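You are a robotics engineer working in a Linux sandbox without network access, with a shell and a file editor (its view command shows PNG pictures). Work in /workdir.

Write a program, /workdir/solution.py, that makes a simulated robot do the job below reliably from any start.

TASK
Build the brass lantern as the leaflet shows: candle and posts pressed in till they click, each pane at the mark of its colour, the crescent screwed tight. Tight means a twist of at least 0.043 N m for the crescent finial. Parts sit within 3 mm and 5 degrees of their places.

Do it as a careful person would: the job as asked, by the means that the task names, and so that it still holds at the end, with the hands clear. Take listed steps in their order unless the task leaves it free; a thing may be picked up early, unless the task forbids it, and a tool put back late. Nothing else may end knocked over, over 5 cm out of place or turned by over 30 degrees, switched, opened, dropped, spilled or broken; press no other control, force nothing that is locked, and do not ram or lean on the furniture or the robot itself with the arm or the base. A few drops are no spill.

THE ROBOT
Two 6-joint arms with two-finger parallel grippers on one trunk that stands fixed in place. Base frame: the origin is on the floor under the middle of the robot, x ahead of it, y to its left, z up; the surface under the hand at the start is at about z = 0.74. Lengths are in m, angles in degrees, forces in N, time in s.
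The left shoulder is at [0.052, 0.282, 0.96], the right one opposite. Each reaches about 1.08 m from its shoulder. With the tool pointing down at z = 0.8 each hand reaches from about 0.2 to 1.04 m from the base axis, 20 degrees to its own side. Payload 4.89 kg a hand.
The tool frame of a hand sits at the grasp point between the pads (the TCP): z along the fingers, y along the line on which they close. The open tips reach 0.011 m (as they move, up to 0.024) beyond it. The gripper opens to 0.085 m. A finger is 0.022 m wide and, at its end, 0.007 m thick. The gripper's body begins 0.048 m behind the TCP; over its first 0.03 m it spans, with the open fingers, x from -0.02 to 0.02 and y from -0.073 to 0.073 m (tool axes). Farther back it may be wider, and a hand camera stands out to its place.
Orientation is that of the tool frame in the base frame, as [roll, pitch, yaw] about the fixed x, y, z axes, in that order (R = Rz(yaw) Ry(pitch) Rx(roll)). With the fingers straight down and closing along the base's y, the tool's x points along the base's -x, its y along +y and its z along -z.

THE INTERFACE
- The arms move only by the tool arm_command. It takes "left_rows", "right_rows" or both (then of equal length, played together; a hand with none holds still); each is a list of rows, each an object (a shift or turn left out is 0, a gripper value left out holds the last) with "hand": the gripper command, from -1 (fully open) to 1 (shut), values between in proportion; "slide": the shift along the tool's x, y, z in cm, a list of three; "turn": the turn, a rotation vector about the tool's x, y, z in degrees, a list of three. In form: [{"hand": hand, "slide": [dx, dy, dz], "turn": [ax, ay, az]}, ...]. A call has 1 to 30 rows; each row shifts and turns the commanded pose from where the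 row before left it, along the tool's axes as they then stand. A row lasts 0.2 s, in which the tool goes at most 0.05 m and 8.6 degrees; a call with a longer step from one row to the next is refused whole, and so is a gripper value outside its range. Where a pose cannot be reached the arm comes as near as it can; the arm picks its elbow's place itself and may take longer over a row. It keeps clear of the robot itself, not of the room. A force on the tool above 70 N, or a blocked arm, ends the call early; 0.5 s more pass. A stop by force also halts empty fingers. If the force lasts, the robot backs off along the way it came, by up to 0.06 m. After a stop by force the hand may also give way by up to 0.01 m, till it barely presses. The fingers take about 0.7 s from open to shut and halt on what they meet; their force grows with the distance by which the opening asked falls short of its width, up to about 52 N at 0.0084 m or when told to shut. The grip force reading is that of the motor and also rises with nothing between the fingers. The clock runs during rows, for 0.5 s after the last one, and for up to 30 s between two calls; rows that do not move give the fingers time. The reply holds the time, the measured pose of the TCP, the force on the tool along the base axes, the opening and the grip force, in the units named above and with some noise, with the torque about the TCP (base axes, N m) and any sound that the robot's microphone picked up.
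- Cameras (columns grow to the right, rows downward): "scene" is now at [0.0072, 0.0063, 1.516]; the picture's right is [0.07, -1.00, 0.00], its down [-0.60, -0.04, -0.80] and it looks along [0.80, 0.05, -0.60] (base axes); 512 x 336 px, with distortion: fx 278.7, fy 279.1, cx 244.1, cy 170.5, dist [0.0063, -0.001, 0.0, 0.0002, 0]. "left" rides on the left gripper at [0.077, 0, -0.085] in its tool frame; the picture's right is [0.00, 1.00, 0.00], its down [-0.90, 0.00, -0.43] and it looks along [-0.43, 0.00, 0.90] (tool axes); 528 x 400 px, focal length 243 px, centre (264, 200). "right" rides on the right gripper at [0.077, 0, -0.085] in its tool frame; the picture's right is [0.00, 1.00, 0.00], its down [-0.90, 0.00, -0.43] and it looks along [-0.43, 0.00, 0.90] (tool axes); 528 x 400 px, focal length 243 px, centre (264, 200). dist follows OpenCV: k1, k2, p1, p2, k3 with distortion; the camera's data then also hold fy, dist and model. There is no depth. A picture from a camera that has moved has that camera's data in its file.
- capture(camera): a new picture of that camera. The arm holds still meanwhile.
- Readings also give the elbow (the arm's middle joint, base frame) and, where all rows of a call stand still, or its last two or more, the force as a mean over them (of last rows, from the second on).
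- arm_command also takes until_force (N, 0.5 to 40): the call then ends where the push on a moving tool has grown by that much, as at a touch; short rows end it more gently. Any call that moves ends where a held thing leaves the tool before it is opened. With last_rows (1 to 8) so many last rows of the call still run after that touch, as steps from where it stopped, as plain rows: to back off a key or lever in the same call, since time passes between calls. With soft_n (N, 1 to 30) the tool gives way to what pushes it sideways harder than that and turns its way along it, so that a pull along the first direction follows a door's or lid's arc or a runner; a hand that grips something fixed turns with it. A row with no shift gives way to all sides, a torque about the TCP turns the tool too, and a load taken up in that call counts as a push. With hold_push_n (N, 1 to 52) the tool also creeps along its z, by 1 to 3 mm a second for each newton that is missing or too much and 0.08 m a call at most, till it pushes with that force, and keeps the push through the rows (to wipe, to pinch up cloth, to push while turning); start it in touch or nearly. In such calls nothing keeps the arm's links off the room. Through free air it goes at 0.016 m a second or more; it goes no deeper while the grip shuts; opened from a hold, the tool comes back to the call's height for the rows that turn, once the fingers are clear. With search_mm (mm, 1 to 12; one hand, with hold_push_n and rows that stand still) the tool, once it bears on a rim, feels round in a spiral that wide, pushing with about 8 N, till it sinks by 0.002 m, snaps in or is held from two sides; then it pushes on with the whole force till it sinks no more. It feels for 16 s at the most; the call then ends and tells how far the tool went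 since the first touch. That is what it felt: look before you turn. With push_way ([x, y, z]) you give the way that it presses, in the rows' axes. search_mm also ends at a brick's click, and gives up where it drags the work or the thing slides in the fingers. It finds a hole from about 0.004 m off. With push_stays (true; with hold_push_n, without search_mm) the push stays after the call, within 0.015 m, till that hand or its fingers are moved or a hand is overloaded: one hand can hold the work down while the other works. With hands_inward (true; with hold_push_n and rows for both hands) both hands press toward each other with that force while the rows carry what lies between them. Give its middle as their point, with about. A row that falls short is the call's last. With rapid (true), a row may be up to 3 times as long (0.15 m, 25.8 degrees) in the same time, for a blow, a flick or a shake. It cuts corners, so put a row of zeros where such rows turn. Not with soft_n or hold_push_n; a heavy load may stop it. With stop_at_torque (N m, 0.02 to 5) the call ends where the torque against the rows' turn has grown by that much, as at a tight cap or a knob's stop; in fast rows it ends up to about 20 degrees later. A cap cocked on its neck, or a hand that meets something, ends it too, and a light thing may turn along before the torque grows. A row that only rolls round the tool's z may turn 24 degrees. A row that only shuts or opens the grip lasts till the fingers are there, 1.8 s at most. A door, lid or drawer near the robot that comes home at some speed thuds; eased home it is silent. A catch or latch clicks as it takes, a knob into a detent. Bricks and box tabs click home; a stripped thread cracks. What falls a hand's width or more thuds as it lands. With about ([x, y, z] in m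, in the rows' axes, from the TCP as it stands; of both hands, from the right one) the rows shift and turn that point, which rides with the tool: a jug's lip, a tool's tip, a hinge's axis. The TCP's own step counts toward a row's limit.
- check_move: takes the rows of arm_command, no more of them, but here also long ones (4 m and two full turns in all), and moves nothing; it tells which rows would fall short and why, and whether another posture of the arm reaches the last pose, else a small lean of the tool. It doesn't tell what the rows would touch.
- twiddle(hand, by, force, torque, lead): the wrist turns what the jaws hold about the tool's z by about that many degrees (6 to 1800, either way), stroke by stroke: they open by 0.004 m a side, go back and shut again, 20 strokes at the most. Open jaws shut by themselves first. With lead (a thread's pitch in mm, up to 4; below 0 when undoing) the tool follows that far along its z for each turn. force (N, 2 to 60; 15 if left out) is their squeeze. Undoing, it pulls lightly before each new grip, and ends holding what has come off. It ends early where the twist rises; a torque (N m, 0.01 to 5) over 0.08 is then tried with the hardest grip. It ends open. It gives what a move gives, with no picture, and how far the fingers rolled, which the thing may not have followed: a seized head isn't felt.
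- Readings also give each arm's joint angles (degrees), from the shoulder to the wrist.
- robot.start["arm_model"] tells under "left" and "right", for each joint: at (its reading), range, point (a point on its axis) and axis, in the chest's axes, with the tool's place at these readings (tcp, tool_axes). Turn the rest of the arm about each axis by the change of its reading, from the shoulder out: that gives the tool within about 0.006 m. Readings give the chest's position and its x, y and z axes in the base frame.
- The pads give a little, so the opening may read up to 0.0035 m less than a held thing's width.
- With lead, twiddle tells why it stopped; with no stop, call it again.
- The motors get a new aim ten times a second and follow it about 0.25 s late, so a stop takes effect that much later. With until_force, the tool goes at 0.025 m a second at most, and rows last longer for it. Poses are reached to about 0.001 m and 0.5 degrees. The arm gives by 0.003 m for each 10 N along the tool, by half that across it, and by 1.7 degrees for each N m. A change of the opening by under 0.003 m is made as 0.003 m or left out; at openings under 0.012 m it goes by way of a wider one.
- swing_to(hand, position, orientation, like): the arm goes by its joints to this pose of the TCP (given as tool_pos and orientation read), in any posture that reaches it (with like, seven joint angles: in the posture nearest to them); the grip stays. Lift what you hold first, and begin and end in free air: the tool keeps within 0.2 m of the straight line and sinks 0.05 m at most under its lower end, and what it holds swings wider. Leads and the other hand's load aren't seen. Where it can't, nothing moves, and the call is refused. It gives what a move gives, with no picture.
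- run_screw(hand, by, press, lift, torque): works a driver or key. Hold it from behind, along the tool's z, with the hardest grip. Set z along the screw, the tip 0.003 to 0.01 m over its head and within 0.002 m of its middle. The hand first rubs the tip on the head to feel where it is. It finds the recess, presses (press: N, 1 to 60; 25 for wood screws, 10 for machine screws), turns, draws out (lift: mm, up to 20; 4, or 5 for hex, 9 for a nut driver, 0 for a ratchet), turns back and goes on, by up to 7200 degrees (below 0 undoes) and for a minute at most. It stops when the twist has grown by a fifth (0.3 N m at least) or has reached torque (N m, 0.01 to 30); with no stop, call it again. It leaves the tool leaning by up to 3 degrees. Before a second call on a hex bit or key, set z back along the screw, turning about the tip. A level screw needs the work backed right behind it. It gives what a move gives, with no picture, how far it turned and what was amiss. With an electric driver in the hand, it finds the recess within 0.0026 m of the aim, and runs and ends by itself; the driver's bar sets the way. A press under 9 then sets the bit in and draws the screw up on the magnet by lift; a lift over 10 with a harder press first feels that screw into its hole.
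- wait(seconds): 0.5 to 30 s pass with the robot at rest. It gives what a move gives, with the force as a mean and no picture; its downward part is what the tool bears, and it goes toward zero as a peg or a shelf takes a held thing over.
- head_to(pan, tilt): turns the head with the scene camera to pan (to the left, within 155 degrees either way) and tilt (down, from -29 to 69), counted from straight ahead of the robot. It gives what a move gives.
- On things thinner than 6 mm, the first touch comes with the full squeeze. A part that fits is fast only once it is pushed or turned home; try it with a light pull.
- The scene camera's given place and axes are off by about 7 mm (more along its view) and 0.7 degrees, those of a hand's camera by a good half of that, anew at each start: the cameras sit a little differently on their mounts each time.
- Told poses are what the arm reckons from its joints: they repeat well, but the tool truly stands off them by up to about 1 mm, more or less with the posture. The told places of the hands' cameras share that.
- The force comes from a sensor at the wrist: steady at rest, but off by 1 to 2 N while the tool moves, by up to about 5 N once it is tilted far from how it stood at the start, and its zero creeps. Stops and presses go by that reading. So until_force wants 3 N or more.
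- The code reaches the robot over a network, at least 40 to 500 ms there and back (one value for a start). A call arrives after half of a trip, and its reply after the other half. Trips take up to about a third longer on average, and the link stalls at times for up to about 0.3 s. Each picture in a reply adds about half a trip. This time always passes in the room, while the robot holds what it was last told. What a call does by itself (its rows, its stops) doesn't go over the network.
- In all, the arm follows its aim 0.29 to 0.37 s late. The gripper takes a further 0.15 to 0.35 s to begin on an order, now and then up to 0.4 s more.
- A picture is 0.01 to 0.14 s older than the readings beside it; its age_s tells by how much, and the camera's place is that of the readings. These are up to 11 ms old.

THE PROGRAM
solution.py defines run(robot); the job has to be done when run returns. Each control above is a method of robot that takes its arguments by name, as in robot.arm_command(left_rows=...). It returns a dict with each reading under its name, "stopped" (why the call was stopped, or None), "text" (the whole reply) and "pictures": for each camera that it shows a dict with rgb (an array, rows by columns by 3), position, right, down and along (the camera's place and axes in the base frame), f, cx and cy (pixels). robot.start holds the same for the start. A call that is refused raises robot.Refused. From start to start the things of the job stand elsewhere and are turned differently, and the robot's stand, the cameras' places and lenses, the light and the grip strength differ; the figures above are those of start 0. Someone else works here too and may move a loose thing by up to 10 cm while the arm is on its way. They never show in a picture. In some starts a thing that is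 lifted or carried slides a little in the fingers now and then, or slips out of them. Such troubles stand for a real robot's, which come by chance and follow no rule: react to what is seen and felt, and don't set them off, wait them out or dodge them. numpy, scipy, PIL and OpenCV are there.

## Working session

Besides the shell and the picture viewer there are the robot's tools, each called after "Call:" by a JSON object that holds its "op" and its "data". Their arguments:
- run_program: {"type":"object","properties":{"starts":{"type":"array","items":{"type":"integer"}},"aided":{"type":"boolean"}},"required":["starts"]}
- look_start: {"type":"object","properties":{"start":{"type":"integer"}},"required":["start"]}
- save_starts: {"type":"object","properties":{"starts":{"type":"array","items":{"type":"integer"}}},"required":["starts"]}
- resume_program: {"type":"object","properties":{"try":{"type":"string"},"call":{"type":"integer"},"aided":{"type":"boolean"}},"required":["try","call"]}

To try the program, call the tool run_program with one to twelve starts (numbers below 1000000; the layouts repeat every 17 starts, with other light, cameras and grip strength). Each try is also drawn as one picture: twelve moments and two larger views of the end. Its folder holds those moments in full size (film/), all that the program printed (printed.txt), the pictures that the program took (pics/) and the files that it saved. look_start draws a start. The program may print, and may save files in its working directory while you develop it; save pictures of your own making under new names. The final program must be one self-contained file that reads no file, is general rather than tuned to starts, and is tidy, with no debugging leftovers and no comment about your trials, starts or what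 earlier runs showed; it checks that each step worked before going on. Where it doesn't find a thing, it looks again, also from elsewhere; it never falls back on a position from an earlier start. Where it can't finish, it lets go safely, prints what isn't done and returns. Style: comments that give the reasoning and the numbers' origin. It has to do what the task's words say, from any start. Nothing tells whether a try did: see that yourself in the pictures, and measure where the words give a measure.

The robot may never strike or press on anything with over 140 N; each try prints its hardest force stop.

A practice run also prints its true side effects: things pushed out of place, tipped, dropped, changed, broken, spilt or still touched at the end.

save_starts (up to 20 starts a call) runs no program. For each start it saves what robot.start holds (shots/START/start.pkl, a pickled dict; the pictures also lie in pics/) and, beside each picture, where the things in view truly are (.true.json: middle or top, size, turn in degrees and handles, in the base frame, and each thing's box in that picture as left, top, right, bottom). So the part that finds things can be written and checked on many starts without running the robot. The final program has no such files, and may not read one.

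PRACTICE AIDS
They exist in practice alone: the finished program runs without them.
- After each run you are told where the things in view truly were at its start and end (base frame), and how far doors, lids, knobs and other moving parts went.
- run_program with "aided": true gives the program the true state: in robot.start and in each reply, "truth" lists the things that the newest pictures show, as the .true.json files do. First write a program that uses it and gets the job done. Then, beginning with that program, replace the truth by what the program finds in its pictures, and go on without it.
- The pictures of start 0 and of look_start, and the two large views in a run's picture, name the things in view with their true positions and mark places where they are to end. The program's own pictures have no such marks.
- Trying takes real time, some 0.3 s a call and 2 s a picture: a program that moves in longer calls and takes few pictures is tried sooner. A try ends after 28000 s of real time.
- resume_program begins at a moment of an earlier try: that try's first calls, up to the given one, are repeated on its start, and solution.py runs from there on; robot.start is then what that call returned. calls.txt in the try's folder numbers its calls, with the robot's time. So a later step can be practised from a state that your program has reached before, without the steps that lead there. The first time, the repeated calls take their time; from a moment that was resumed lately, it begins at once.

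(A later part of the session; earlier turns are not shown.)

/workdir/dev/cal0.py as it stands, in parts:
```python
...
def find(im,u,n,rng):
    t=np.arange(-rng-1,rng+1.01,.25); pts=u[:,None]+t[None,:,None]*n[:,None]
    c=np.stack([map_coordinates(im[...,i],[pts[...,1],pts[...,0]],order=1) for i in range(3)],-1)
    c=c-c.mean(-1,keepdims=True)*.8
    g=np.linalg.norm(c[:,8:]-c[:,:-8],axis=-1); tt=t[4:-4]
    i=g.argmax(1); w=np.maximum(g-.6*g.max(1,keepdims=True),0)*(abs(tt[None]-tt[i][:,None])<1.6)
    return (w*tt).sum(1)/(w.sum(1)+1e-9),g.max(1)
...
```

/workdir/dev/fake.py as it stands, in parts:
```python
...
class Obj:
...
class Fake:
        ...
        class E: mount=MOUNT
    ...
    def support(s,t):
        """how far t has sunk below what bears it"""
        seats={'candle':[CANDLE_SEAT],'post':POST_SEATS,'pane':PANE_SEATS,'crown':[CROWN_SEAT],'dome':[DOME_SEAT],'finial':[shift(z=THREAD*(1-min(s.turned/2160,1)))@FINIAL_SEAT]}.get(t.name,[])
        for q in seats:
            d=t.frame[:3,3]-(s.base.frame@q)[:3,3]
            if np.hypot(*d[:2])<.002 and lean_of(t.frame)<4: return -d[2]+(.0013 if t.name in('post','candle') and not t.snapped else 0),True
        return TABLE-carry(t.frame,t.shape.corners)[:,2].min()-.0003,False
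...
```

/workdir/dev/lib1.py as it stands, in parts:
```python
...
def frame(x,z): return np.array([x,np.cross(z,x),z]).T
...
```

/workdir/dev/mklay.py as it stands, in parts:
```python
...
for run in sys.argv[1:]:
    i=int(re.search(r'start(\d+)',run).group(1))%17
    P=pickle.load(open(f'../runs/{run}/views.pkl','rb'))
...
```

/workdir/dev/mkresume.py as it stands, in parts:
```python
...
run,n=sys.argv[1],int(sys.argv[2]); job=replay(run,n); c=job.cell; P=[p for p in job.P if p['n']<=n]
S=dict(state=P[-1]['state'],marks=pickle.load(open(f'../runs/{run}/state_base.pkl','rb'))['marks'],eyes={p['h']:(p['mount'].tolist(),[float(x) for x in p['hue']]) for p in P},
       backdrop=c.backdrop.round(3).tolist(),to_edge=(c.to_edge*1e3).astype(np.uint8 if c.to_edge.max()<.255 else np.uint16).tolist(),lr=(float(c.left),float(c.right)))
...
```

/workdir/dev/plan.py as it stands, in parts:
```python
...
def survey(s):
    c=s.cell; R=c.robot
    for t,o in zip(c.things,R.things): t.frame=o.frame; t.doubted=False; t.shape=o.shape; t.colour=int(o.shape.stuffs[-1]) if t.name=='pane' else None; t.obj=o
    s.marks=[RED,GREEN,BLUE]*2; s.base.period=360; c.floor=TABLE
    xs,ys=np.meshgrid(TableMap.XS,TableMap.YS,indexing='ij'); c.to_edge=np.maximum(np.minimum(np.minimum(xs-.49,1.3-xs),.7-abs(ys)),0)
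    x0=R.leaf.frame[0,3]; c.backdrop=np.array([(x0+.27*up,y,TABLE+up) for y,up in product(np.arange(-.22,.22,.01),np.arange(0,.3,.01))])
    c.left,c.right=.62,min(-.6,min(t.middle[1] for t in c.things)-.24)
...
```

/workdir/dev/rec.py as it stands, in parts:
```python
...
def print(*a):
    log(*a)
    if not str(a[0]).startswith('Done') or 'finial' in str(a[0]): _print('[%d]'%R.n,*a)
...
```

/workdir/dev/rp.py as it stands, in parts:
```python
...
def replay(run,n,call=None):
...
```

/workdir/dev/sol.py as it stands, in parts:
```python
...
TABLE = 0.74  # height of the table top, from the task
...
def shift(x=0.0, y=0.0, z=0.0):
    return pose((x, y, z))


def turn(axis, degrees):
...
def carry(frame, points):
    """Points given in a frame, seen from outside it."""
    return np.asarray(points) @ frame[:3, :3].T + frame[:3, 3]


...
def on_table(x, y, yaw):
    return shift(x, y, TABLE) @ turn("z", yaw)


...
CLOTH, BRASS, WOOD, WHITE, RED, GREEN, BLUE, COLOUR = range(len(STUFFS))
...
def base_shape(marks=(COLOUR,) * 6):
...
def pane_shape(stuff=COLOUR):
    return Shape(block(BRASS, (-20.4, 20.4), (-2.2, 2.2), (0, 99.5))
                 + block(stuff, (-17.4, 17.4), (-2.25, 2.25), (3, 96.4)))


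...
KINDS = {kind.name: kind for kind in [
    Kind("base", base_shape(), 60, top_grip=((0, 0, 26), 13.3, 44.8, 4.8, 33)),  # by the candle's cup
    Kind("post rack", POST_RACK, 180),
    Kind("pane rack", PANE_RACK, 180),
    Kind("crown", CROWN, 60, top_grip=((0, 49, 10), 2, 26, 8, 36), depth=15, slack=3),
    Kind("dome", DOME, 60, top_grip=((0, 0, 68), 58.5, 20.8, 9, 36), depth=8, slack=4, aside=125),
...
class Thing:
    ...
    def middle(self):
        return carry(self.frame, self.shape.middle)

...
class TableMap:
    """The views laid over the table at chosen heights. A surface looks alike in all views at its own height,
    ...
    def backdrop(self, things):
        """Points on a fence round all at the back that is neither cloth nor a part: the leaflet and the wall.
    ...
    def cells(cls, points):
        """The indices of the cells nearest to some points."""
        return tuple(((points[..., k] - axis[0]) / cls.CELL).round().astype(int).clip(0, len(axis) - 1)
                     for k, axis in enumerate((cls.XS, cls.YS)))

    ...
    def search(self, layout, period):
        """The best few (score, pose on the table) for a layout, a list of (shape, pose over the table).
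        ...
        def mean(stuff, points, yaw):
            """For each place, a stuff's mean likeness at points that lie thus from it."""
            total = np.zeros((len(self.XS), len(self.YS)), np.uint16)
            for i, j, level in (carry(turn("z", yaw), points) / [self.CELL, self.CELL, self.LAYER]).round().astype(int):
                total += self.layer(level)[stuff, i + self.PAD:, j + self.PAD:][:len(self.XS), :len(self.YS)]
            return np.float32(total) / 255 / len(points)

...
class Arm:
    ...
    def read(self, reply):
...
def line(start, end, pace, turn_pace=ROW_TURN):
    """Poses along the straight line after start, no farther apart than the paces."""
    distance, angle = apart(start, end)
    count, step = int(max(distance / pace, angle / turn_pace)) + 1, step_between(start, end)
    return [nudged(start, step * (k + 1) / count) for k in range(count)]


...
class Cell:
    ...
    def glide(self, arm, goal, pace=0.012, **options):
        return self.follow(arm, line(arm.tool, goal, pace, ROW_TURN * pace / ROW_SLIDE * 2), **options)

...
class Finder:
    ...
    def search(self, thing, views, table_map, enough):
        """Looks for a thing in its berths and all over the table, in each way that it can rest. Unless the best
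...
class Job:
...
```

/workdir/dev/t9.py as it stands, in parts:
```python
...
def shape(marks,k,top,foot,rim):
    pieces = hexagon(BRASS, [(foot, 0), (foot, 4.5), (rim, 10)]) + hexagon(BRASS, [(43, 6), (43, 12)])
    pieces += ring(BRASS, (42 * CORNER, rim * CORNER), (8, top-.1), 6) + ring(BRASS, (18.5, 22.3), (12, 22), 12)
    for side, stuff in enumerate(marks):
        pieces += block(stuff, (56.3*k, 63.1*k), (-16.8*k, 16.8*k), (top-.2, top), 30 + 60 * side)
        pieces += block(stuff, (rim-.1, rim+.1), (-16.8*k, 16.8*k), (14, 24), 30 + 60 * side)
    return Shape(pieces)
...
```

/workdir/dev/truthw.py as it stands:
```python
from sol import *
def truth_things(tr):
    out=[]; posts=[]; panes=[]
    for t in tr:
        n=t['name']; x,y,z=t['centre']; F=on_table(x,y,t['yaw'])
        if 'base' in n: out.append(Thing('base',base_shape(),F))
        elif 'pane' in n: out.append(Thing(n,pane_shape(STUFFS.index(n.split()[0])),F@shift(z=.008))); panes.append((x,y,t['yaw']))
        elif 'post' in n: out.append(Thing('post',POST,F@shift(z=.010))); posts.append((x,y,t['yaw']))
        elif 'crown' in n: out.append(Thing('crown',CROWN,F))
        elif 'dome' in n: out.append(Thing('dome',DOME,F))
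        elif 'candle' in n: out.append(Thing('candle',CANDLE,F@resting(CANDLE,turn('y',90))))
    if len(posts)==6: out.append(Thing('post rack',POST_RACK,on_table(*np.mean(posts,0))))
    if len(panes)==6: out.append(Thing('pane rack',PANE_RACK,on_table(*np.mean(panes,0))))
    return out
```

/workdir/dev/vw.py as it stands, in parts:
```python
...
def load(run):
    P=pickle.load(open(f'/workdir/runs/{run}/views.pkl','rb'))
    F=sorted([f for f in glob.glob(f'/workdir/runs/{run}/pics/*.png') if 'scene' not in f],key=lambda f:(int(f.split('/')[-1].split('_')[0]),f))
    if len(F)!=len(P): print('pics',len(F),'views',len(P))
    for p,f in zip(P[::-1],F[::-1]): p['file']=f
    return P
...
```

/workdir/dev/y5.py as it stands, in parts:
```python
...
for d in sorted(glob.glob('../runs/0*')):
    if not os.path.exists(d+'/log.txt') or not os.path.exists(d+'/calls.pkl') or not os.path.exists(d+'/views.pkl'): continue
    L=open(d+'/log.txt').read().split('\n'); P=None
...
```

```bash
cd /workdir && sed -n '/^class TableMap/,$p' src/c_vision.py
```

```text
class TableMap:
    """The views laid over the table at chosen heights. A surface looks alike in all views at its own height,
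    and a place is empty if any view sees the cloth through it."""

    CELL, LAYER, PAD = 3 * MM, 8 * MM, 50
    XS, YS = np.arange(0.45, 1.3, CELL), np.arange(-0.78, 0.78, CELL)  # all that the arms can reach

    def __init__(self, views, known):
        self.views, self.known, self.layers = views, known, {}
        self.free = [view.uncovered(known) for view in views]

    def layer(self, level):
        """Each stuff's mean likeness over the views, 0 to 255; for the cloth the greatest."""
        if level not in self.layers:
            points = np.stack(np.broadcast_arrays(self.XS[:, None], self.YS, TABLE + level * self.LAYER), -1)
            total, count = np.zeros((len(STUFFS), *points.shape[:2]), np.float32), 0
            for view, free in zip(self.views, self.free):
                pixels, depth = view.project(points)
                shown = view.shows(pixels, depth) & (depth < 0.65) & (sample(free, pixels) > 0)
                like = view.eye.likeness(sample(view.rgb, pixels)[shown])
                total[CLOTH, shown] = np.maximum(total[CLOTH, shown], like[CLOTH])
                total[1:, shown] += like[1:]
                count = count + shown
            total[1:] /= np.maximum(count, min(2, len(self.views)))
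            self.layers[level] = np.pad(np.uint8(255 * total), ((0, 0), (self.PAD,) * 2, (self.PAD,) * 2))
        return self.layers[level]

    def bare(self):
        """The cells where cloth was seen."""
        return self.layer(0)[CLOTH, self.PAD:-self.PAD, self.PAD:-self.PAD] > 127

    def distance_to_edge(self):
        """For each cell, how far it lies inside the table's edge."""
        cloth = cv2.morphologyEx(self.bare().astype(np.uint8), cv2.MORPH_OPEN, np.ones((9, 9)))
        top = cv2.fillConvexPoly(np.zeros_like(cloth), cv2.convexHull(cv2.findNonZero(cloth)), 1)
        return cv2.distanceTransform(np.pad(top, 1), cv2.DIST_L2, 5)[1:-1, 1:-1] * self.CELL

    def backdrop(self, things):
        """Points on a fence round all at the back that is neither cloth nor a part: the leaflet and the wall.
        The leaflet is an A3 card that leans back by 15 degrees or more."""
        other = ~self.bare() & (self.distance_to(things) > 0.03) & (self.XS[:, None] > 0.95)
        other = cv2.morphologyEx(other.astype(np.uint8), cv2.MORPH_OPEN, np.ones((15, 15)))
        i, j = np.nonzero(other > cv2.erode(other, np.ones((3, 3))))
        return np.vstack([np.c_[self.XS[i] + 0.27 * up, self.YS[j], np.full(len(i), TABLE + up)]
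                          for up in np.arange(0, 0.3, 0.01)])

    @classmethod
    def cells(cls, points):
        """The indices of the cells nearest to some points."""
        return tuple(((points[..., k] - axis[0]) / cls.CELL).round().astype(int).clip(0, len(axis) - 1)
                     for k, axis in enumerate((cls.XS, cls.YS)))

    @classmethod
    def distance_to(cls, things):
        """For each cell, how far it lies from the nearest of the things, seen from above."""
        free = np.ones((len(cls.XS), len(cls.YS)), np.uint8)
        for thing in things:
            free[cls.cells(carry(thing.frame, thing.shape.skin))] = 0
        return cv2.distanceTransform(free, cv2.DIST_L2, 5) * cls.CELL

    def search(self, layout, period):
        """The best few (score, pose on the table) for a layout, a list of (shape, pose over the table).
        period is the turn after which it looks the same."""
        def mean(stuff, points, yaw):
            """For each place, a stuff's mean likeness at points that lie thus from it."""
            total = np.zeros((len(self.XS), len(self.YS)), np.uint16)
            for i, j, level in (carry(turn("z", yaw), points) / [self.CELL, self.CELL, self.LAYER]).round().astype(int):
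                total += self.layer(level)[stuff, i + self.PAD:, j + self.PAD:][:len(self.XS), :len(self.YS)]
            return np.float32(total) / 255 / len(points)

        faces, margin, core = self._probes(layout)
        yaws = np.arange(0, period, 6 if layout[0][0].radius > 0.04 else 12)
        # Its stuffs should show, cloth round it, and above all no cloth through it.
        scores = np.array([np.prod([mean(stuff, points, yaw) for stuff, points in faces.items()], 0) ** (1 / len(faces))
                           * mean(CLOTH, margin, yaw) * (1 - mean(CLOTH, core, yaw)) ** 6 for yaw in yaws])
        scores[:, self.distance_to(self.known) < 6 * MM] = 0
        peaks = []
        for _ in range(6):
            k, i, j = np.unravel_index(scores.argmax(), scores.shape)
            peaks.append((scores[k, i, j], on_table(self.XS[i], self.YS[j], yaws[k])))
            # The map tells a turn badly, so other turns at the same place stay in the running.
            alike = abs((yaws - yaws[k] + period / 2) % period - period / 2) < 17
            scores[alike, max(i - 8, 0):i + 9, max(j - 8, 0):j + 9] = 0
        return [(score, spot) for score, spot in peaks if score > max(0.1, 0.6 * peaks[0][0])]

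    @staticmethod
    def _probes(layout):
        """Points of a layout: of each stuff some that show from above, some on the table round it, some inside."""
        pick = np.random.default_rng(0)
        skin = np.vstack([carry(frame, shape.skin) for shape, frame in layout])
        points, stuffs = [], []
        for yaw in range(0, 360, 60):
            origin = carry(turn("z", yaw), [0.25, 0, 0.4])
            rays = pick.choice(skin, 300) - origin
            hits = [shape.cast(carry(inverse(frame), origin), rays @ frame[:3, :3]) for shape, frame in layout]
            depth, stuff = np.array(hits).transpose(1, 0, 2)
            first = (depth.argmin(0), np.arange(len(rays)))
            met = np.isfinite(depth[first])
            points.append(origin + rays[met] * depth[first][met, None])
            stuffs.append(stuff[first][met].astype(int))
        points, stuffs = np.vstack(points), np.concatenate(stuffs)
        faces = {stuff: pick.choice(points[stuffs == stuff], 50)
                 for stuff in set(stuffs) if (stuffs == stuff).mean() > 0.02}
        around = pick.uniform(skin.min(0) - 0.015, skin.max(0) + 0.015, (4000, 3)) * [1, 1, 0]
        distance = cKDTree(skin[:, :2]).query(around[:, :2])[0]
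        core = np.vstack([carry(frame, shape.core) for shape, frame in layout])
        return faces, around[(distance > 7 * MM) & (distance < 15 * MM)][:50], pick.choice(core, 50)


def signs_of(thing, view, known):
    """For each pixel, from -1 where the cloth shows to 1 where a stuff of the thing does and no known thing has it."""
    like, around = view.eye.likeness(view.rgb), cv2.medianBlur(view.rgb, 21)
    # On wood, brass shows only by its gleam.
    gleam = ramp(view.rgb[..., 1] / (around[..., 1] + 8.0), 1.05, 1.25) * view.eye.likeness(around)[WOOD]
    like[BRASS], like[WOOD] = np.maximum(like[BRASS], gleam), like[WOOD] * (1 - gleam)
    # Thin lines of brass can look red too, so before known brass only a broad patch counts.
    brassy = view.uncovered([other for other in known if BRASS in other.shape.stuffs]) == 0
    like[RED][brassy] = cv2.erode(like[RED], np.ones((5, 5)))[brassy]
    own = [(like[stuff] - 0.6 * like[WOOD]) * view.uncovered([other for other in known if stuff in other.shape.stuffs])
           for stuff in set(thing.shape.stuffs)]
    return (np.max(own, 0) - like[CLOTH]) * np.isinf(view.robot_depth)


def leaning_poses(thing, views, known, backdrop):
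    """A few poses, at any slant, in which a thing fills what shows its colours and leaves none of it outside its rim.
    They are drawn at random round the likeliest points in space, and the best are bred in ever finer steps."""
    signs, dice, shape = [signs_of(thing, view, known) for view in views], np.random.default_rng(0), thing.shape

    def sign_at(points):
        total = np.zeros(points.shape[:2])
        for view, sign in zip(views, signs):
            pixels, depth = view.project(points)
            total += sample(sign, pixels) * (depth > 0.05) * (depth < 0.55)
        return np.where(points[..., 2] > TABLE - 2 * MM, total, -len(views))

    xs, ys = TableMap.XS[::2], TableMap.YS[::2]
    space = np.stack(np.broadcast_arrays(xs[:, None, None], ys[:, None], TABLE + np.arange(0.003, 0.13, 0.006)), -1)
    space = space.reshape(len(xs), -1, 3)
    back = np.full(len(TableMap.YS), np.inf)  # the leaflet, whose pictures show brass too
    np.minimum.at(back, TableMap.cells(backdrop)[1], backdrop[:, 0])
    in_front = space[..., 0] < back[TableMap.cells(space)[1]]
    seeds = space.reshape(-1, 3)[np.argsort(-sign_at(space) * in_front, None)[:150]]
    # The rim is a rectangle round the thing's two longest sides, 4 mm off.
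    size, probes, turns = np.ptp(shape.corners, axis=0), dice.choice(shape.core, 60), Rotation.random(20000, dice)
    rim = dice.uniform(-1, 1, (40, 3)) * (np.arange(3) != size.argmin())
    rim = rim / abs(rim).max(1, keepdims=True) * (size / 2 + 4 * MM)
    places = dice.choice(seeds, len(turns)) - turns.apply(dice.choice(shape.core, len(turns)) - shape.middle)
    for step in (6, 4, 3, 2, 1.5, 1):
        inside, outside = (sign_at(places[:, None] + points @ turns.as_matrix().transpose(0, 2, 1))
                           for points in (probes - shape.middle, rim))
        best = np.argsort(np.maximum(outside, 0).mean(1) - inside.mean(1))[:200]
        finds = [pose(places[k], turns[k].as_matrix()) @ shift(*-shape.middle) for k in best]
        parents = np.repeat(best, 20)
        places = places[parents] + dice.normal(0, step * MM, (len(parents), 3))
        turns = Rotation.from_rotvec(dice.normal(0, step * MM / shape.radius, (len(parents), 3))) * turns[parents]
    poses = []
    while finds and len(poses) < 4:
        poses.append(finds[0])
        filled = cKDTree(carry(finds[0], shape.core))
        finds = [find for find in finds if filled.query(carry(find, probes))[0].max() > 0.012]
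    return poses
```

```bash
cd /workdir/dev && export OMP_NUM_THREADS=1 OPENBLAS_NUM_THREADS=1 && sed -n 140,158p ../runs/046_start175/log.txt | cut -c1-300; cat > mkroom.py <<'E'
from rp import *
import re,os
os.makedirs('rooms',exist_ok=True)
runs={}
for d in sorted(glob.glob('../runs/0[345]*_start*')):
    if os.path.exists(d+'/views.pkl') and os.path.exists(d+'/state_base.pkl'): runs[int(re.search(r'start(\d+)',d)[1])%17]=d[8:]
for i,run in sorted(runs.items()):
    if i%2!=int(sys.argv[1]): continue
    try:
        job=replay(run,400); c=job.cell
        p=next(p for p in job.P if any(cc for n,cc,F,on,d in p['state']))
        pickle.dump(dict(to_edge=c.to_edge,backdrop=c.backdrop,lr=(c.left,c.right),things=[(n,cc,F) for n,cc,F,on,d in p['state']]),open(f'rooms/{i}.pkl','wb'))
        j=TableMap.cells(np.array([.7,0]))[1]; b=c.backdrop[c.backdrop[:,2]<TABLE+.005]; b=b[abs(b[:,1])<.3]
        print(i,run,'edge x %.3f'%TableMap.XS[np.argmax(c.to_edge[:,j]>0)],'leaflet x %.3f'%b[:,0].min(),'base',job.base.middle[:2].round(3),'to edge %.3f'%c.to_edge[TableMap.cells(job.base.middle)],flush=True)
    except Exception as e: print(i,run,repr(e))
E
(python mkroom.py 0 > /tmp/a0 2>&1 & python mkroom.py 1 > /tmp/a1 2>&1; wait); cat /tmp/a0 /tmp/a1 | sort -n
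```

```text
[797 1735s] pick crown left tilt 12 w 26.0 [] F [ 0.3 -0.5 -2.5]
[801 1771s]  measure True rough [ 0.1  0.2  0.7 -0.6 -1.   0.1] base [-0.8 -0.5  0.1] 312/0.72 315/0.72 316/0.65 314/0.17 312/0.72 311/0.74 310/0.72 307/0.47 256/0.14 277/0.20 [('base', 683, 0.57)] truth (array([ 0.4, -1. , -1.1]), 0)
[805 1783s]  measure True fine [ 0.  -0.1  0.4  0.4  0.8  0. ] base [ 0.4 -0.1 -0. ] 305/0.81 [('base', 657, 0.67)] truth (array([ 0.2,  0. , -1. ]), 1)
[812 1797s]  press (np.True_, False) start [ 0.4 -0.2] (0.8 -0.1 1.1|0 -1 2)
[817 1803s]  check crown [[('crown', 355, 0.82), ('base', 543, 0.65)]] truth (array([ 0. , -0.6, -0.2]), 0)
[817 1803s] Done: crown.
[817 1803s] cpu 360 mem 317
[825 1818s] pick dome right tilt 0 w 20.7 [] F [-0.4 -0.9 -2.2]
[826 1821s] DROP dome at 23 of 33 (0.57 of 0.72 m) [725.8  48.6 935.8]
[828 1843s] Trying again: the dome slipped out of the right hand.
[838 1861s] search dome NOT FOUND [(221, 0.18), (223, 0.21), (219, 0.23), (203, 0.3), (207, 0.28), (217, 0.3), (101, 0.16)]
[838 1861s] choose dome NOT FOUND [956.3 116.2 783.7] axis [0.66, 0.7, 0.26] [(213, 0.3), (181, 0.06), (224, 0.39), (196, 0.35), (217, 0.41), (218, 0.13), (214, 0.4), (222, 0.3), (225, 0.35), (221, 0.34)] truth (array([-17.3,  -9.2, -16.7]), 125)
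[847 1878s] search dome NOT FOUND [(470, 0.2), (480, 0.19), (485, 0.17), (101, 0.16)]
[847 1878s] choose dome NOT FOUND [949.7 104.9 761.8] axis [-0.41, 0.15, -0.9] [(459, 0.29), (495, 0.42), (486, 0.33), (448, 0.2), (509, 0.33), (457, 0.16), (489, 0.25), (471, 0.22), (491, 0.27), (530, 0.29)] truth (array([-10.7,   2.1,   5.2]), 125)
[873 1924s] search dome NOT FOUND [(402, 0.19), (408, 0.19), (404, 0.21), (50, 0.27)]
[873 1924s] choose dome  [947.8 102.7 759.2] axis [-0.49, 0.06, -0.87] [(378, 0.25), (395, 0.48), (414, 0.31), (390, 0.18), (438, 0.28), (392, 0.2)] truth (array([-8.8,  4.3,  7.8]), 125)
[873 1924s] Trying again: no hand can grip the dome.
[873 1924s] Trying again: no hand can grip the dome.
[873 1924s] Trying again: no hand can grip the dome.
0 046_start170 edge x 0.501 leaflet x 1.116 base [ 0.68 -0.02] to edge 0.182
1 046_start171 edge x 0.501 leaflet x 1.122 base [0.7  0.02] to edge 0.204
2 046_start172 edge x 0.501 leaflet x 1.119 base [0.7  0.08] to edge 0.204
3 046_start173 edge x 0.501 leaflet x 1.122 base [0.62 0.08] to edge 0.120
4 046_start174 edge x 0.501 leaflet x 1.098 base [ 0.7  -0.03] to edge 0.204
5 046_start175 edge x 0.498 leaflet x 1.125 base [ 0.72 -0.02] to edge 0.228
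6 046_start176 edge x 0.498 leaflet x 1.095 base [ 0.79 -0.  ] to edge 0.291
7 046_start177 edge x 0.498 leaflet x 1.092 base [ 0.68 -0.15] to edge 0.183
8 050_start178 edge x 0.555 leaflet x 1.167 base [ 0.77 -0.  ] to edge 0.213
9 050_start179 edge x 0.504 leaflet x 1.131 base [ 0.7  -0.07] to edge 0.198
10 050_start180 edge x 0.504 leaflet x 1.122 base [ 0.7  -0.11] to edge 0.201
11 050_start181 edge x 0.501 leaflet x 1.128 base [0.72 0.08] to edge 0.225
12 050_start182 edge x 0.501 leaflet x 1.107 base [ 0.64 -0.13] to edge 0.141
13 050_start183 edge x 0.495 leaflet x 1.110 base [0.72 0.02] to edge 0.234
14 050_start184 edge x 0.501 leaflet x 1.104 base [ 0.7  -0.11] to edge 0.204
15 050_start185 edge x 0.501 leaflet x 1.122 base [ 0.7  -0.02] to edge 0.204
16 043_start169 edge x 0.498 leaflet x 1.119 base [ 0.7 -0. ] to edge 0.207
```

```bash
cd /workdir/dev && export OMP_NUM_THREADS=1 OPENBLAS_NUM_THREADS=1 && python - <<'E'
import glob,re,numpy as np,pickle
from collections import defaultdict
D=defaultdict(list)
for f in sorted(glob.glob('../runs/*/log.txt')):
    L=open(f).read()
    for m in re.finditer(r'DROP (\w+) at \d+ of \d+ (?:\([^)]*\) )?\[([^]]*)\]',L):
        name=m[1]; p=np.array(m[2].split(),float); after=L[m.end():]
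        e=after.find('pick '+name); after=after[:e if e>0 else 6000]
        ch=re.findall(r'(?:choose|search) %s +\[([^]]*)\]'%name,after)
        try: q=np.array(ch[-1].split(),float); D[name].append(np.linalg.norm((q-p)[:2])/1e3)
        except Exception: D[name].append(.2)
D['base']=[.02]
pickle.dump(dict(D),open('travel.pkl','wb'))
for k,d in D.items(): print(k,[round(100*np.mean(np.arccos(np.minimum(e/np.array(d),1)))/np.pi,1) for e in(.02,.05,.08,.11,.15,.2,.25)])
E
cat > expo.py <<'E'
# exposure of the loads to the table's edge, in the planning simulation with the real rooms
from plan import *
import plan
TR=pickle.load(open('travel.pkl','rb'))
def room(i): return pickle.load(open(f'rooms/{i%17}.pkl','rb'))
def lay(i):
    return [Obj(n,pane_shape(c) if n=='pane' else base_shape((RED,GREEN,BLUE)*2) if n=='base' else KINDS[n].shape,F) for n,c,F in room(i)['things']]
plan._layout=lay
def survey2(s):
    survey(s); c=s.cell; r=c.robot.room; c.to_edge,c.backdrop,(c.left,c.right)=r['to_edge'],r['backdrop'],r['lr']
    if c.robot.seed>=17: c.left,c.right=max(c.left,.62),min(c.right,min(t.middle[1] for t in c.things)-.24)
Finder.survey=survey2
def make(i):
    r=Fake(i); r.seed=i; r.room=room(i if i<17 else 1); b=r.room['backdrop']; b=b[(b[:,2]<TABLE+.005)&(abs(b[:,1])<.3)]; b=b[b[:,0]<b[:,0].min()+.03]
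    r.leaf.frame=on_table(b[:,0].min()+.012,b[:,1].mean(),0)@turn('y',20); r.E=[]; last={}
    def ev(s,h):
        if s.held[h]:
            t=s.held[h][0]; m=carry(t.frame,t.shape.middle); p,c0=last.get((h,id(t)),(m,s.clock)); last[h,id(t)]=m,s.clock
            if not s.support(t)[1]:
                e=s.room['to_edge'][TableMap.cells(m)]; d=np.array(TR[t.name])
                s.E.append((t.name,np.linalg.norm(m-p),min(s.clock-c0,3),np.mean(np.arccos(np.minimum(e/d,1)))/np.pi,e,carry(t.frame,t.shape.corners)[:,2].min()-TABLE,*m[:2]))
    r.events=ev; return r
if __name__=='__main__':
    for i in map(int,sys.argv[1:]):
        t=time.time(); r=make(i); run(r); E=np.array([e[1:] for e in r.E]); N=np.array([e[0] for e in r.E])
        un=[t.name for t in r.things if 'rack' not in t.name and t is not r.base and not(r.support(t)[1] and abs(r.support(t)[0])<.002)]
        print('L%d base %.2f %.2f path %.1f m  off%% by path %.2f by time %.2f  min edge %.0f  height %.0f clock %.0f cpu %.0f'%(i,*r.base.frame[:2,3],E[:,0].sum(),100*E[:,0]@E[:,2]/E[:,0].sum(),100*E[:,1]@E[:,2]/E[:,1].sum(),1e3*E[:,3].min(),1e3*E[:,0]@E[:,4]/E[:,0].sum(),r.clock,time.time()-t),un or '',flush=True)
        pickle.dump(r.E,open(f'/tmp/E{i}.pkl','wb'))
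E
(timeout 570 python expo.py 3 4 0 7 8 > /tmp/a0 2>&1 & timeout 570 python expo.py 12 1 2 10 14 > /tmp/a1 2>&1; wait); cat /tmp/a0 /tmp/a1
```

```text
candle [np.float64(24.7), np.float64(6.4), np.float64(2.1), np.float64(0.9), np.float64(0.0), np.float64(0.0), np.float64(0.0)]
post [np.float64(36.4), np.float64(15.0), np.float64(6.1), np.float64(3.9), np.float64(2.2), np.float64(0.8), np.float64(0.2)]
pane [np.float64(34.5), np.float64(15.3), np.float64(6.7), np.float64(2.8), np.float64(0.9), np.float64(0.3), np.float64(0.0)]
finial [np.float64(19.5), np.float64(5.0), np.float64(2.4), np.float64(0.0), np.float64(0.0), np.float64(0.0), np.float64(0.0)]
crown [np.float64(17.8), np.float64(8.0), np.float64(6.0), np.float64(4.2), np.float64(3.1), np.float64(0.0), np.float64(0.0)]
dome [np.float64(34.3), np.float64(18.8), np.float64(6.1), np.float64(2.6), np.float64(1.8), np.float64(1.1), np.float64(0.0)]
base [np.float64(0.0), np.float64(0.0), np.float64(0.0), np.float64(0.0), np.float64(0.0), np.float64(0.0), np.float64(0.0)]
Traceback (most recent call last):
  File "/workdir/dev/expo.py", line 2, in <module>
    from plan import *
  File "/workdir/dev/plan.py", line 2, in <module>
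    from fake import *
  File "/workdir/dev/fake.py", line 5, in <module>
    COL=np.array([(55,90,68),(190,150,45),(190,140,95),(225,225,220),(170,35,35),(35,130,40),(40,55,180),(0,0,0)],np.float32)
        ^^
NameError: name 'np' is not defined
Traceback (most recent call last):
  File "/workdir/dev/expo.py", line 25, in <module>
    t=time.time(); r=make(i); run(r); E=np.array([e[1:] for e in r.E]); N=np.array([e[0] for e in r.E])
                              ~~~^^^
  File "/workdir/dev/sol.py", line 2138, in run
    job.build()
    ~~~~~~~~~^^
  File "/workdir/dev/sol.py", line 1796, in build
    self.persist(self.place_base)
    ~~~~~~~~~~~~^^^^^^^^^^^^^^^^^
  File "/workdir/dev/sol.py", line 1787, in persist
    return step(*args)
  File "/workdir/dev/sol.py", line 1843, in place_base
    self.move(self.base, [spot] + finder.clear_spots(self.base, spot))
    ~~~~~~~~~^^^^^^^^^^^^^^^^^^^^^^^^^^^^^^^^^^^^^^^^^^^^^^^^^^^^^^^^^
  File "/workdir/dev/sol.py", line 1855, in move
    self.hands.pick(arm, thing, grasp, lift=LOW)
    ~~~~~~~~~~~~~~~^^^^^^^^^^^^^^^^^^^^^^^^^^^^^
  File "/workdir/dev/sol.py", line 1584, in pick
    if not self.close_on(arm, thing, grasp):
           ~~~~~~~~~~~~~^^^^^^^^^^^^^^^^^^^
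  File "/workdir/dev/sol.py", line 1562, in close_on
    cell.jaws(arm, 0)
    ~~~~~~~~~^^^^^^^^
  File "/workdir/dev/sol.py", line 1178, in jaws
    self.command(arm, [jaw_row(opening)])
    ~~~~~~~~~~~~^^^^^^^^^^^^^^^^^^^^^^^^^
  File "/workdir/dev/sol.py", line 1137, in command
    reply = self.robot.arm_command(**{arm.name + "_rows": rows[first:first + 30]}, **options)
  File "/workdir/dev/fake.py", line 71, in arm_command
    t,rel=s.held[h]; t.frame=s.T[h]@rel; p,seated=s.support(t)
                                                  ~~~~~~~~~^^^
  File "/workdir/dev/fake.py", line 47, in support
    seats={'candle':[CANDLE_SEAT],'post':POST_SEATS,'pane':PANE_SEATS,'crown':[CROWN_SEAT],'dome':[DOME_SEAT],'finial':[shift(z=THREAD*(1-min(s.turned/2160,1)))@FINIAL_SEAT]}.get(t.name,[])
                                                                                                                                ^^^^^^
NameError: name 'THREAD' is not defined
```

```bash
cd /workdir/dev && export OMP_NUM_THREADS=1 OPENBLAS_NUM_THREADS=1 && grep -h "THREAD" src_v5/*.py src_v8/*.py | head -3; cat > build.py <<'E'
import glob,os,sys
D=os.path.dirname(os.path.dirname(os.path.abspath(__file__)))
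def source(): return ''.join(open(f).read() for f in sorted(glob.glob(D+'/'+os.environ.get('SRC','src')+'/*.py')))
def load():
    import types,linecache
    if 'sol' not in sys.modules:
        s=source(); m=sys.modules['sol']=types.ModuleType('sol'); linecache.cache['<sol>']=(len(s),None,s.splitlines(True),'<sol>'); exec(compile(s,'<sol>','exec'),m.__dict__)
    return sys.modules['sol']
if __name__=='__main__':
    s=source()
    for f in sys.argv[1:]: s+='\n\n'+open(f).read()
    open(D+'/solution.py','w').write(s); compile(s,'solution.py','exec')
E
rm -f sol.py; sed -i 's/^LEAF=/THREAD=.0066; LEAF=/' fake.py
(timeout 570 python expo.py 3 4 0 7 8 > /tmp/a0 2>&1 & timeout 570 python expo.py 12 1 2 10 14 > /tmp/a1 2>&1; wait); cat /tmp/a0 /tmp/a1 | cut -c1-200 | uniq | head -60
```

```text
THREAD = 6.5 * MM  # the finial's way down the stud, about six turns
            thing.home, thing.clicked = self.press(arm, tool_at(shift(z=THREAD * screwed), feel), bool(kind.press))
THREAD = 6.5 * MM  # the finial's way down the stud, about six turns
  hand over candle
  hand over finial
Trying again: the finial didn't find the stud.
Trying again: the finial is to be gripped anew.
Trying again: the finial didn't find the stud.
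Trying again: the finial is to be gripped anew.
Trying again: the finial didn't find the stud.
Trying again: the finial is to be gripped anew.
Trying again: the finial didn't find the stud.
Giving up: the finial didn't find the stud. Not done: finial.
L3 base 0.62 0.08 path 14.9 m  off% by path 1.36 by time 1.99  min edge 9  height 86 clock 1380 cpu 212 ['finial']
  hand over candle
  hand over finial
Trying again: the finial didn't find the stud.
Trying again: the finial is to be gripped anew.
Trying again: the finial didn't find the stud.
Trying again: the finial is to be gripped anew.
Trying again: the finial didn't find the stud.
Trying again: the finial is to be gripped anew.
Trying again: the finial didn't find the stud.
Giving up: the finial didn't find the stud. Not done: finial.
L4 base 0.70 -0.02 path 11.6 m  off% by path 0.44 by time 0.27  min edge 60  height 93 clock 1318 cpu 136 ['finial']
  hand over candle
  hand over finial
Trying again: the finial didn't find the stud.
Trying again: the finial is to be gripped anew.
Trying again: the finial didn't find the stud.
Trying again: the finial is to be gripped anew.
Trying again: the finial didn't find the stud.
Trying again: the finial is to be gripped anew.
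Trying again: the finial didn't find the stud.
Giving up: the finial didn't find the stud. Not done: finial.
L0 base 0.68 -0.02 path 12.7 m  off% by path 0.34 by time 0.33  min edge 69  height 87 clock 1322 cpu 131 ['finial']
  hand over candle
  hand over finial
Trying again: the finial didn't find the stud.
Trying again: the finial is to be gripped anew.
Trying again: the finial didn't find the stud.
Trying again: the finial is to be gripped anew.
Trying again: the finial didn't find the stud.
Trying again: the finial is to be gripped anew.
Trying again: the finial didn't find the stud.
Giving up: the finial didn't find the stud. Not done: finial.
L12 base 0.64 -0.13 path 13.7 m  off% by path 0.90 by time 0.96  min edge 36  height 86 clock 1366 cpu 159 ['finial']
  hand over candle
  hand over finial
Trying again: the finial didn't find the stud.
Trying again: the finial is to be gripped anew.
Trying again: the finial didn't find the stud.
Trying again: the finial is to be gripped anew.
Trying again: the finial didn't find the stud.
Trying again: the finial is to be gripped anew.
Trying again: the finial didn't find the stud.
Giving up: the finial didn't find the stud. Not done: finial.
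L1 base 0.70 0.02 path 12.4 m  off% by path 0.19 by time 0.20  min edge 96  height 91 clock 1365 cpu 160 ['finial']
  hand over candle
!! released in the air pane (np.float64(-0.004300003456613554), False)
Trying again: the pane had to be moved to where it can be gripped well.
!! released in the air pane (np.float64(-0.004300006040089654), False)
Trying again: the pane had to be moved to where it can be gripped well.
```

```bash
cd /workdir/dev && export OMP_NUM_THREADS=1 OPENBLAS_NUM_THREADS=1 && python - <<'E'
import re
s=open('expo.py').read()
s=s.replace("def make(i):","""def thread(s,arm,poised): s.cell.glide(arm,shift(z=-.0105)@poised,.003)
def screw(s,arm):
    r=s.cell.robot; r.turned=2160; s.cell.glide(arm,shift(z=-.0065)@arm.tool,.003); arm.load.home=True
Job.start_thread,Job.screw=thread,screw
def make(i):""")
open('expo.py','w').write(s)
E
cat > showE.py <<'E'
import pickle,sys,numpy as np,cv2
S=[]
for i in sys.argv[1:]:
    E=pickle.load(open(f'/tmp/E{i}.pkl','rb')); r=pickle.load(open(f'rooms/{int(i)%17}.pkl','rb'))
    N=np.array([e[0] for e in E]); A=np.array([e[1:] for e in E]); print(i,{str(k):round(100*A[N==k,0]@A[N==k,2]/A[:,0].sum(),2) for k in dict.fromkeys(N)},{str(k):round(A[N==k,0].sum(),1) for k in dict.fromkeys(N)})
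    im=np.full((420,600,3),255,np.uint8); px=lambda x,y:(int(300-y*600),int(420-(x-.45)*600))
    cv2.line(im,px(.5,1),px(.5,-1),(0,0,0))
    for n,c,F in r['things']: cv2.circle(im,px(*F[:2,3]),{'base':45,'crown':40,'dome':28,'candle':12}.get(n,4),(150,150,150),1)
    col=dict(post=(0,140,255),pane=(255,0,0),candle=(0,160,0),dome=(0,0,200),crown=(200,0,200),finial=(0,0,0),base=(90,90,90))
    for n,a in zip(N,A): cv2.circle(im,px(*a[5:7]),1,col[n],-1)
    cv2.putText(im,i,(5,20),0,.7,(0,0,0)); S.append(im)
while len(S)%2: S.append(S[0]*0)
cv2.imwrite('../view/a.png',np.vstack([np.hstack(S[k:k+2]) for k in range(0,len(S),2)]))
E
python showE.py 3 4 12 0
```

```text
3 {'base': np.float64(0.0), 'candle': np.float64(0.03), 'post': np.float64(0.52), 'pane': np.float64(0.55), 'crown': np.float64(0.02), 'dome': np.float64(0.01), 'finial': np.float64(0.23)} {'base': np.float64(0.5), 'candle': np.float64(0.7), 'post': np.float64(2.2), 'pane': np.float64(4.6), 'crown': np.float64(0.5), 'dome': np.float64(0.6), 'finial': np.float64(5.6)}
4 {'base': np.float64(0.0), 'candle': np.float64(0.0), 'post': np.float64(0.23), 'pane': np.float64(0.21), 'crown': np.float64(0.0), 'dome': np.float64(0.0), 'finial': np.float64(0.0)} {'base': np.float64(0.1), 'candle': np.float64(0.5), 'post': np.float64(2.6), 'pane': np.float64(2.7), 'crown': np.float64(0.4), 'dome': np.float64(0.4), 'finial': np.float64(4.8)}
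12 {'base': np.float64(0.0), 'candle': np.float64(0.0), 'post': np.float64(0.54), 'pane': np.float64(0.34), 'crown': np.float64(0.01), 'dome': np.float64(0.01), 'finial': np.float64(0.0)} {'base': np.float64(0.4), 'candle': np.float64(0.7), 'post': np.float64(3.9), 'pane': np.float64(2.7), 'crown': np.float64(0.5), 'dome': np.float64(0.6), 'finial': np.float64(4.9)}
0 {'base': np.float64(0.0), 'candle': np.float64(0.0), 'post': np.float64(0.22), 'pane': np.float64(0.11), 'crown': np.float64(0.0), 'dome': np.float64(0.0), 'finial': np.float64(0.0)} {'base': np.float64(0.2), 'candle': np.float64(0.6), 'post': np.float64(2.9), 'pane': np.float64(2.9), 'crown': np.float64(0.5), 'dome': np.float64(0.6), 'finial': np.float64(5.0)}
```

View /workdir/view/a.png

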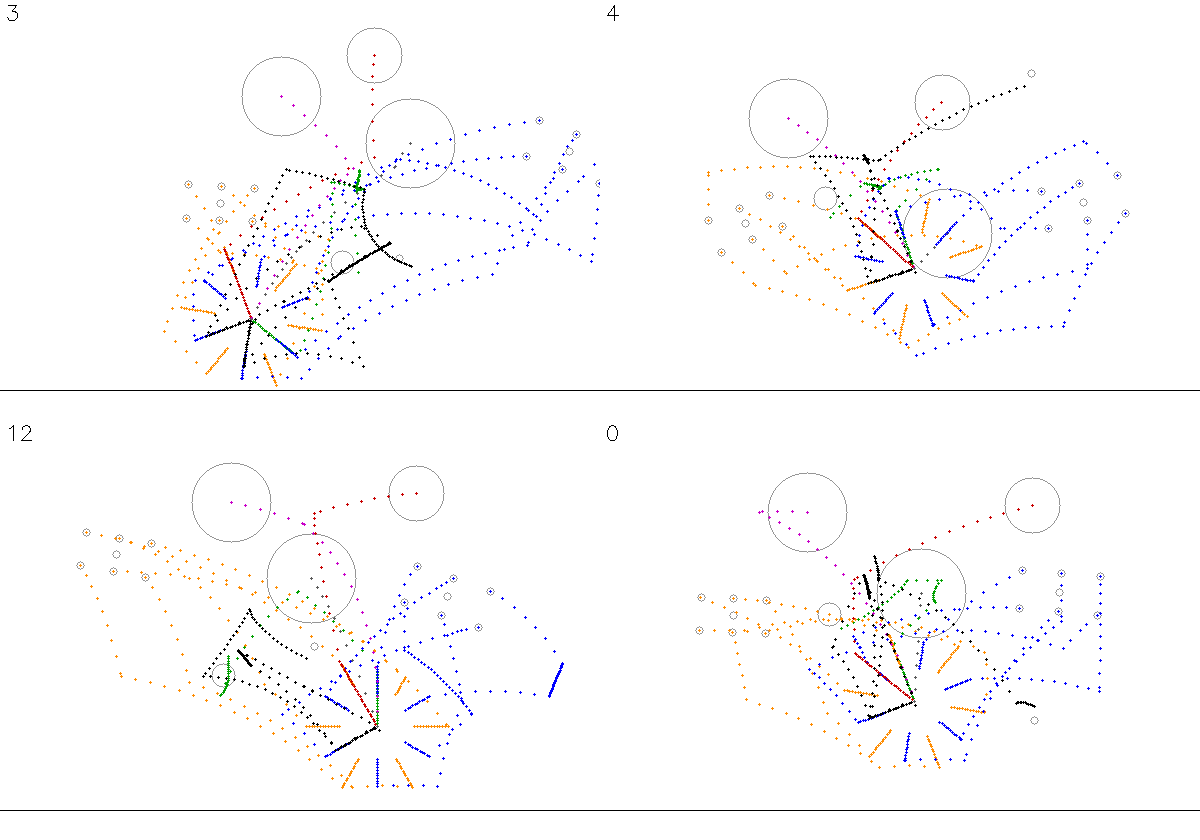

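```bash
cd /workdir && export OMP_NUM_THREADS=1 OPENBLAS_NUM_THREADS=1 && sed -n '/^class Guess/,/^def vagueness/p' src/c_vision.py | head -150; cat dev/ed.py; cat dev/goon_post.py | cut -c1-250
```

```text
class Guess:
    """Things that move as one, and by how much they may be off: mm along and degrees about the axes of a pivot."""

    def __init__(self, things, spread, pivot=None):
        self.things, self.frames = things, [thing.frame for thing in things]
        self.pivot = shift(*things[0].middle) if pivot is None else pivot
        self.spread = np.r_[np.array(spread[:3]) * MM, np.radians(spread[3:])] + 1e-6
        self.points = 0  # after a fit: how many outline points should show,
        self.support = 0.0  # and which share of them lies on an edge

    @property
    def merit(self):
        """For choosing between fits to the same views. A quarter of the points find some edge by chance."""
        return self.points * (self.support - 0.25)

    def place(self, step):
        move = nudged(self.pivot, step) @ inverse(self.pivot)
        for thing, frame in zip(self.things, self.frames):
            thing.frame = move @ frame

    def undo(self):
        self.place(np.zeros(6))


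def fit(guesses, views, things, span=8, mount_spread=(0, 0), view_spread=None):
    """Moves the guesses until their outlines lie on the pictures' edges (robust least squares).

    span is how far off they may appear, in pixels. With mount_spread (mm, degrees) the cameras' seats are
    fitted too. view_spread gives for each view by how many mm its told pose may be off."""
    def spread(mm, degrees):
        return np.repeat([mm * MM, np.radians(degrees)], 3) + 1e-6

    eyes = list(dict.fromkeys(view.eye for view in views))
    mounts = [eye.mount for eye in eyes]
    view_spread = [0.5] * len(views) if view_spread is None else view_spread
    spreads = np.array([guess.spread for guess in guesses] + [spread(*mount_spread)] * len(eyes)
                       + [spread(mm, 0.1 * mm) for mm in view_spread])
    steps = np.zeros_like(spreads)

    def camera(v):
        e = eyes.index(views[v].eye)
        return nudged(views[v].tool @ nudged(mounts[e], steps[len(guesses) + e]), steps[v - len(views)])

    for stage, width in enumerate((3, 2, 1.3, 1)):
        reach = span if stage == 0 else span / 2 if stage == 1 else 0
        matches = []
        for g, guess in enumerate(guesses):
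            for v, view in enumerate(views):
                outlines = [Outline(view, camera(v), thing, things) for thing in guess.things]
                outlines = [outline for outline in outlines if len(outline.points)]
                if not outlines:
                    continue
                scans = [outline.scan(view, np.ceil(reach + 2 * width)) for outline in outlines]
                normals = np.vstack([outline.normals for outline in outlines])
                slide = best_slide(scans, normals, reach) if reach and len(normals) > 15 else np.zeros(2)
                for outline, scan in zip(outlines, scans):
                    offset, weight = pick_edges(scan, outline.normals @ slide, width)
                    matches.append((g, v, outline, outline.pixels + offset[:, None] * outline.normals, weight))
        for softness in (4 * width, width, 0.6 * width, 0.6 * width):
            hessian = np.diag(spreads.ravel() ** -2.0)
            gradient = steps.ravel() * spreads.ravel() ** -2.0
            tally = np.zeros((len(guesses), 2))
            for g, v, outline, found, weight in matches:
                pixels, by_thing, by_camera = outline.slopes(camera(v), nudged(guesses[g].pivot, steps[g]))
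                miss = ((pixels - found) * outline.normals).sum(1)
                jacobian = np.c_[by_thing, by_camera, by_camera]
                blocks = [g, len(guesses) + eyes.index(views[v].eye), len(steps) - len(views) + v]
                columns = (6 * np.array(blocks)[:, None] + np.arange(6)).ravel()
                trust = weight / (1 + (miss / softness) ** 2)  # one point counts as good to about a pixel
                hessian[np.ix_(columns, columns)] += jacobian.T @ (jacobian * trust[:, None])
                gradient[columns] += jacobian.T @ (miss * trust)
                tally[g] += len(miss), weight @ ramp(abs(miss), 1.8, 0.8)
            steps -= np.linalg.solve(hessian, gradient).reshape(-1, 6)
            for guess, step in zip(guesses, steps):
                guess.place(step)
    for guess, (points, agreeing) in zip(guesses, tally):
        guess.points, guess.support = int(points), agreeing / max(points, 1)
    if mount_spread[0]:
        for e, eye in enumerate(eyes):
            eye.mount = nudged(mounts[e], steps[len(guesses) + e])


def evidence(sight, thing, things):
    """What a picture from here would tell of a thing's pose: its share of a fit's normal equations."""
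    slopes = Outline(sight, sight.camera, thing, things).slopes(sight.camera, thing.frame)[1]
    return slopes.T @ slopes


def vagueness(known, thing):
class Ed:
    def __init__(s,p): s.p='/workdir/'+p; s.s=open(s.p).read()
    def __enter__(s): return s
    def __exit__(s,t,*a):
        if t is None: open(s.p,'w').write(s.s)
    def rep(s,a,b,cnt=1):
        assert s.s.count(a)==cnt,(a,s.s.count(a)); s.s=s.s.replace(a,b)
    def between(s,a,b,new):
        i=s.s.index(a); j=s.s.index(b,i) if b else len(s.s); s.s=s.s[:i]+new+s.s[j:]
def go_on(job):
    f=job.finder; job.to_do=['posts']
    left=[p for p in f.posts if p.on is not job.base]
    for p in left: p.doubted=not p.on
    free=[k for k,s in enumerate(POST_SEATS) if all(apart(job.base.frame@s,p.frame)[0]>.01 for p in f.posts if p.on is job.base)]
    job.add_all(left,[POST_SEATS[k] for k in free],[None]*len(free)); job.done('posts')
```

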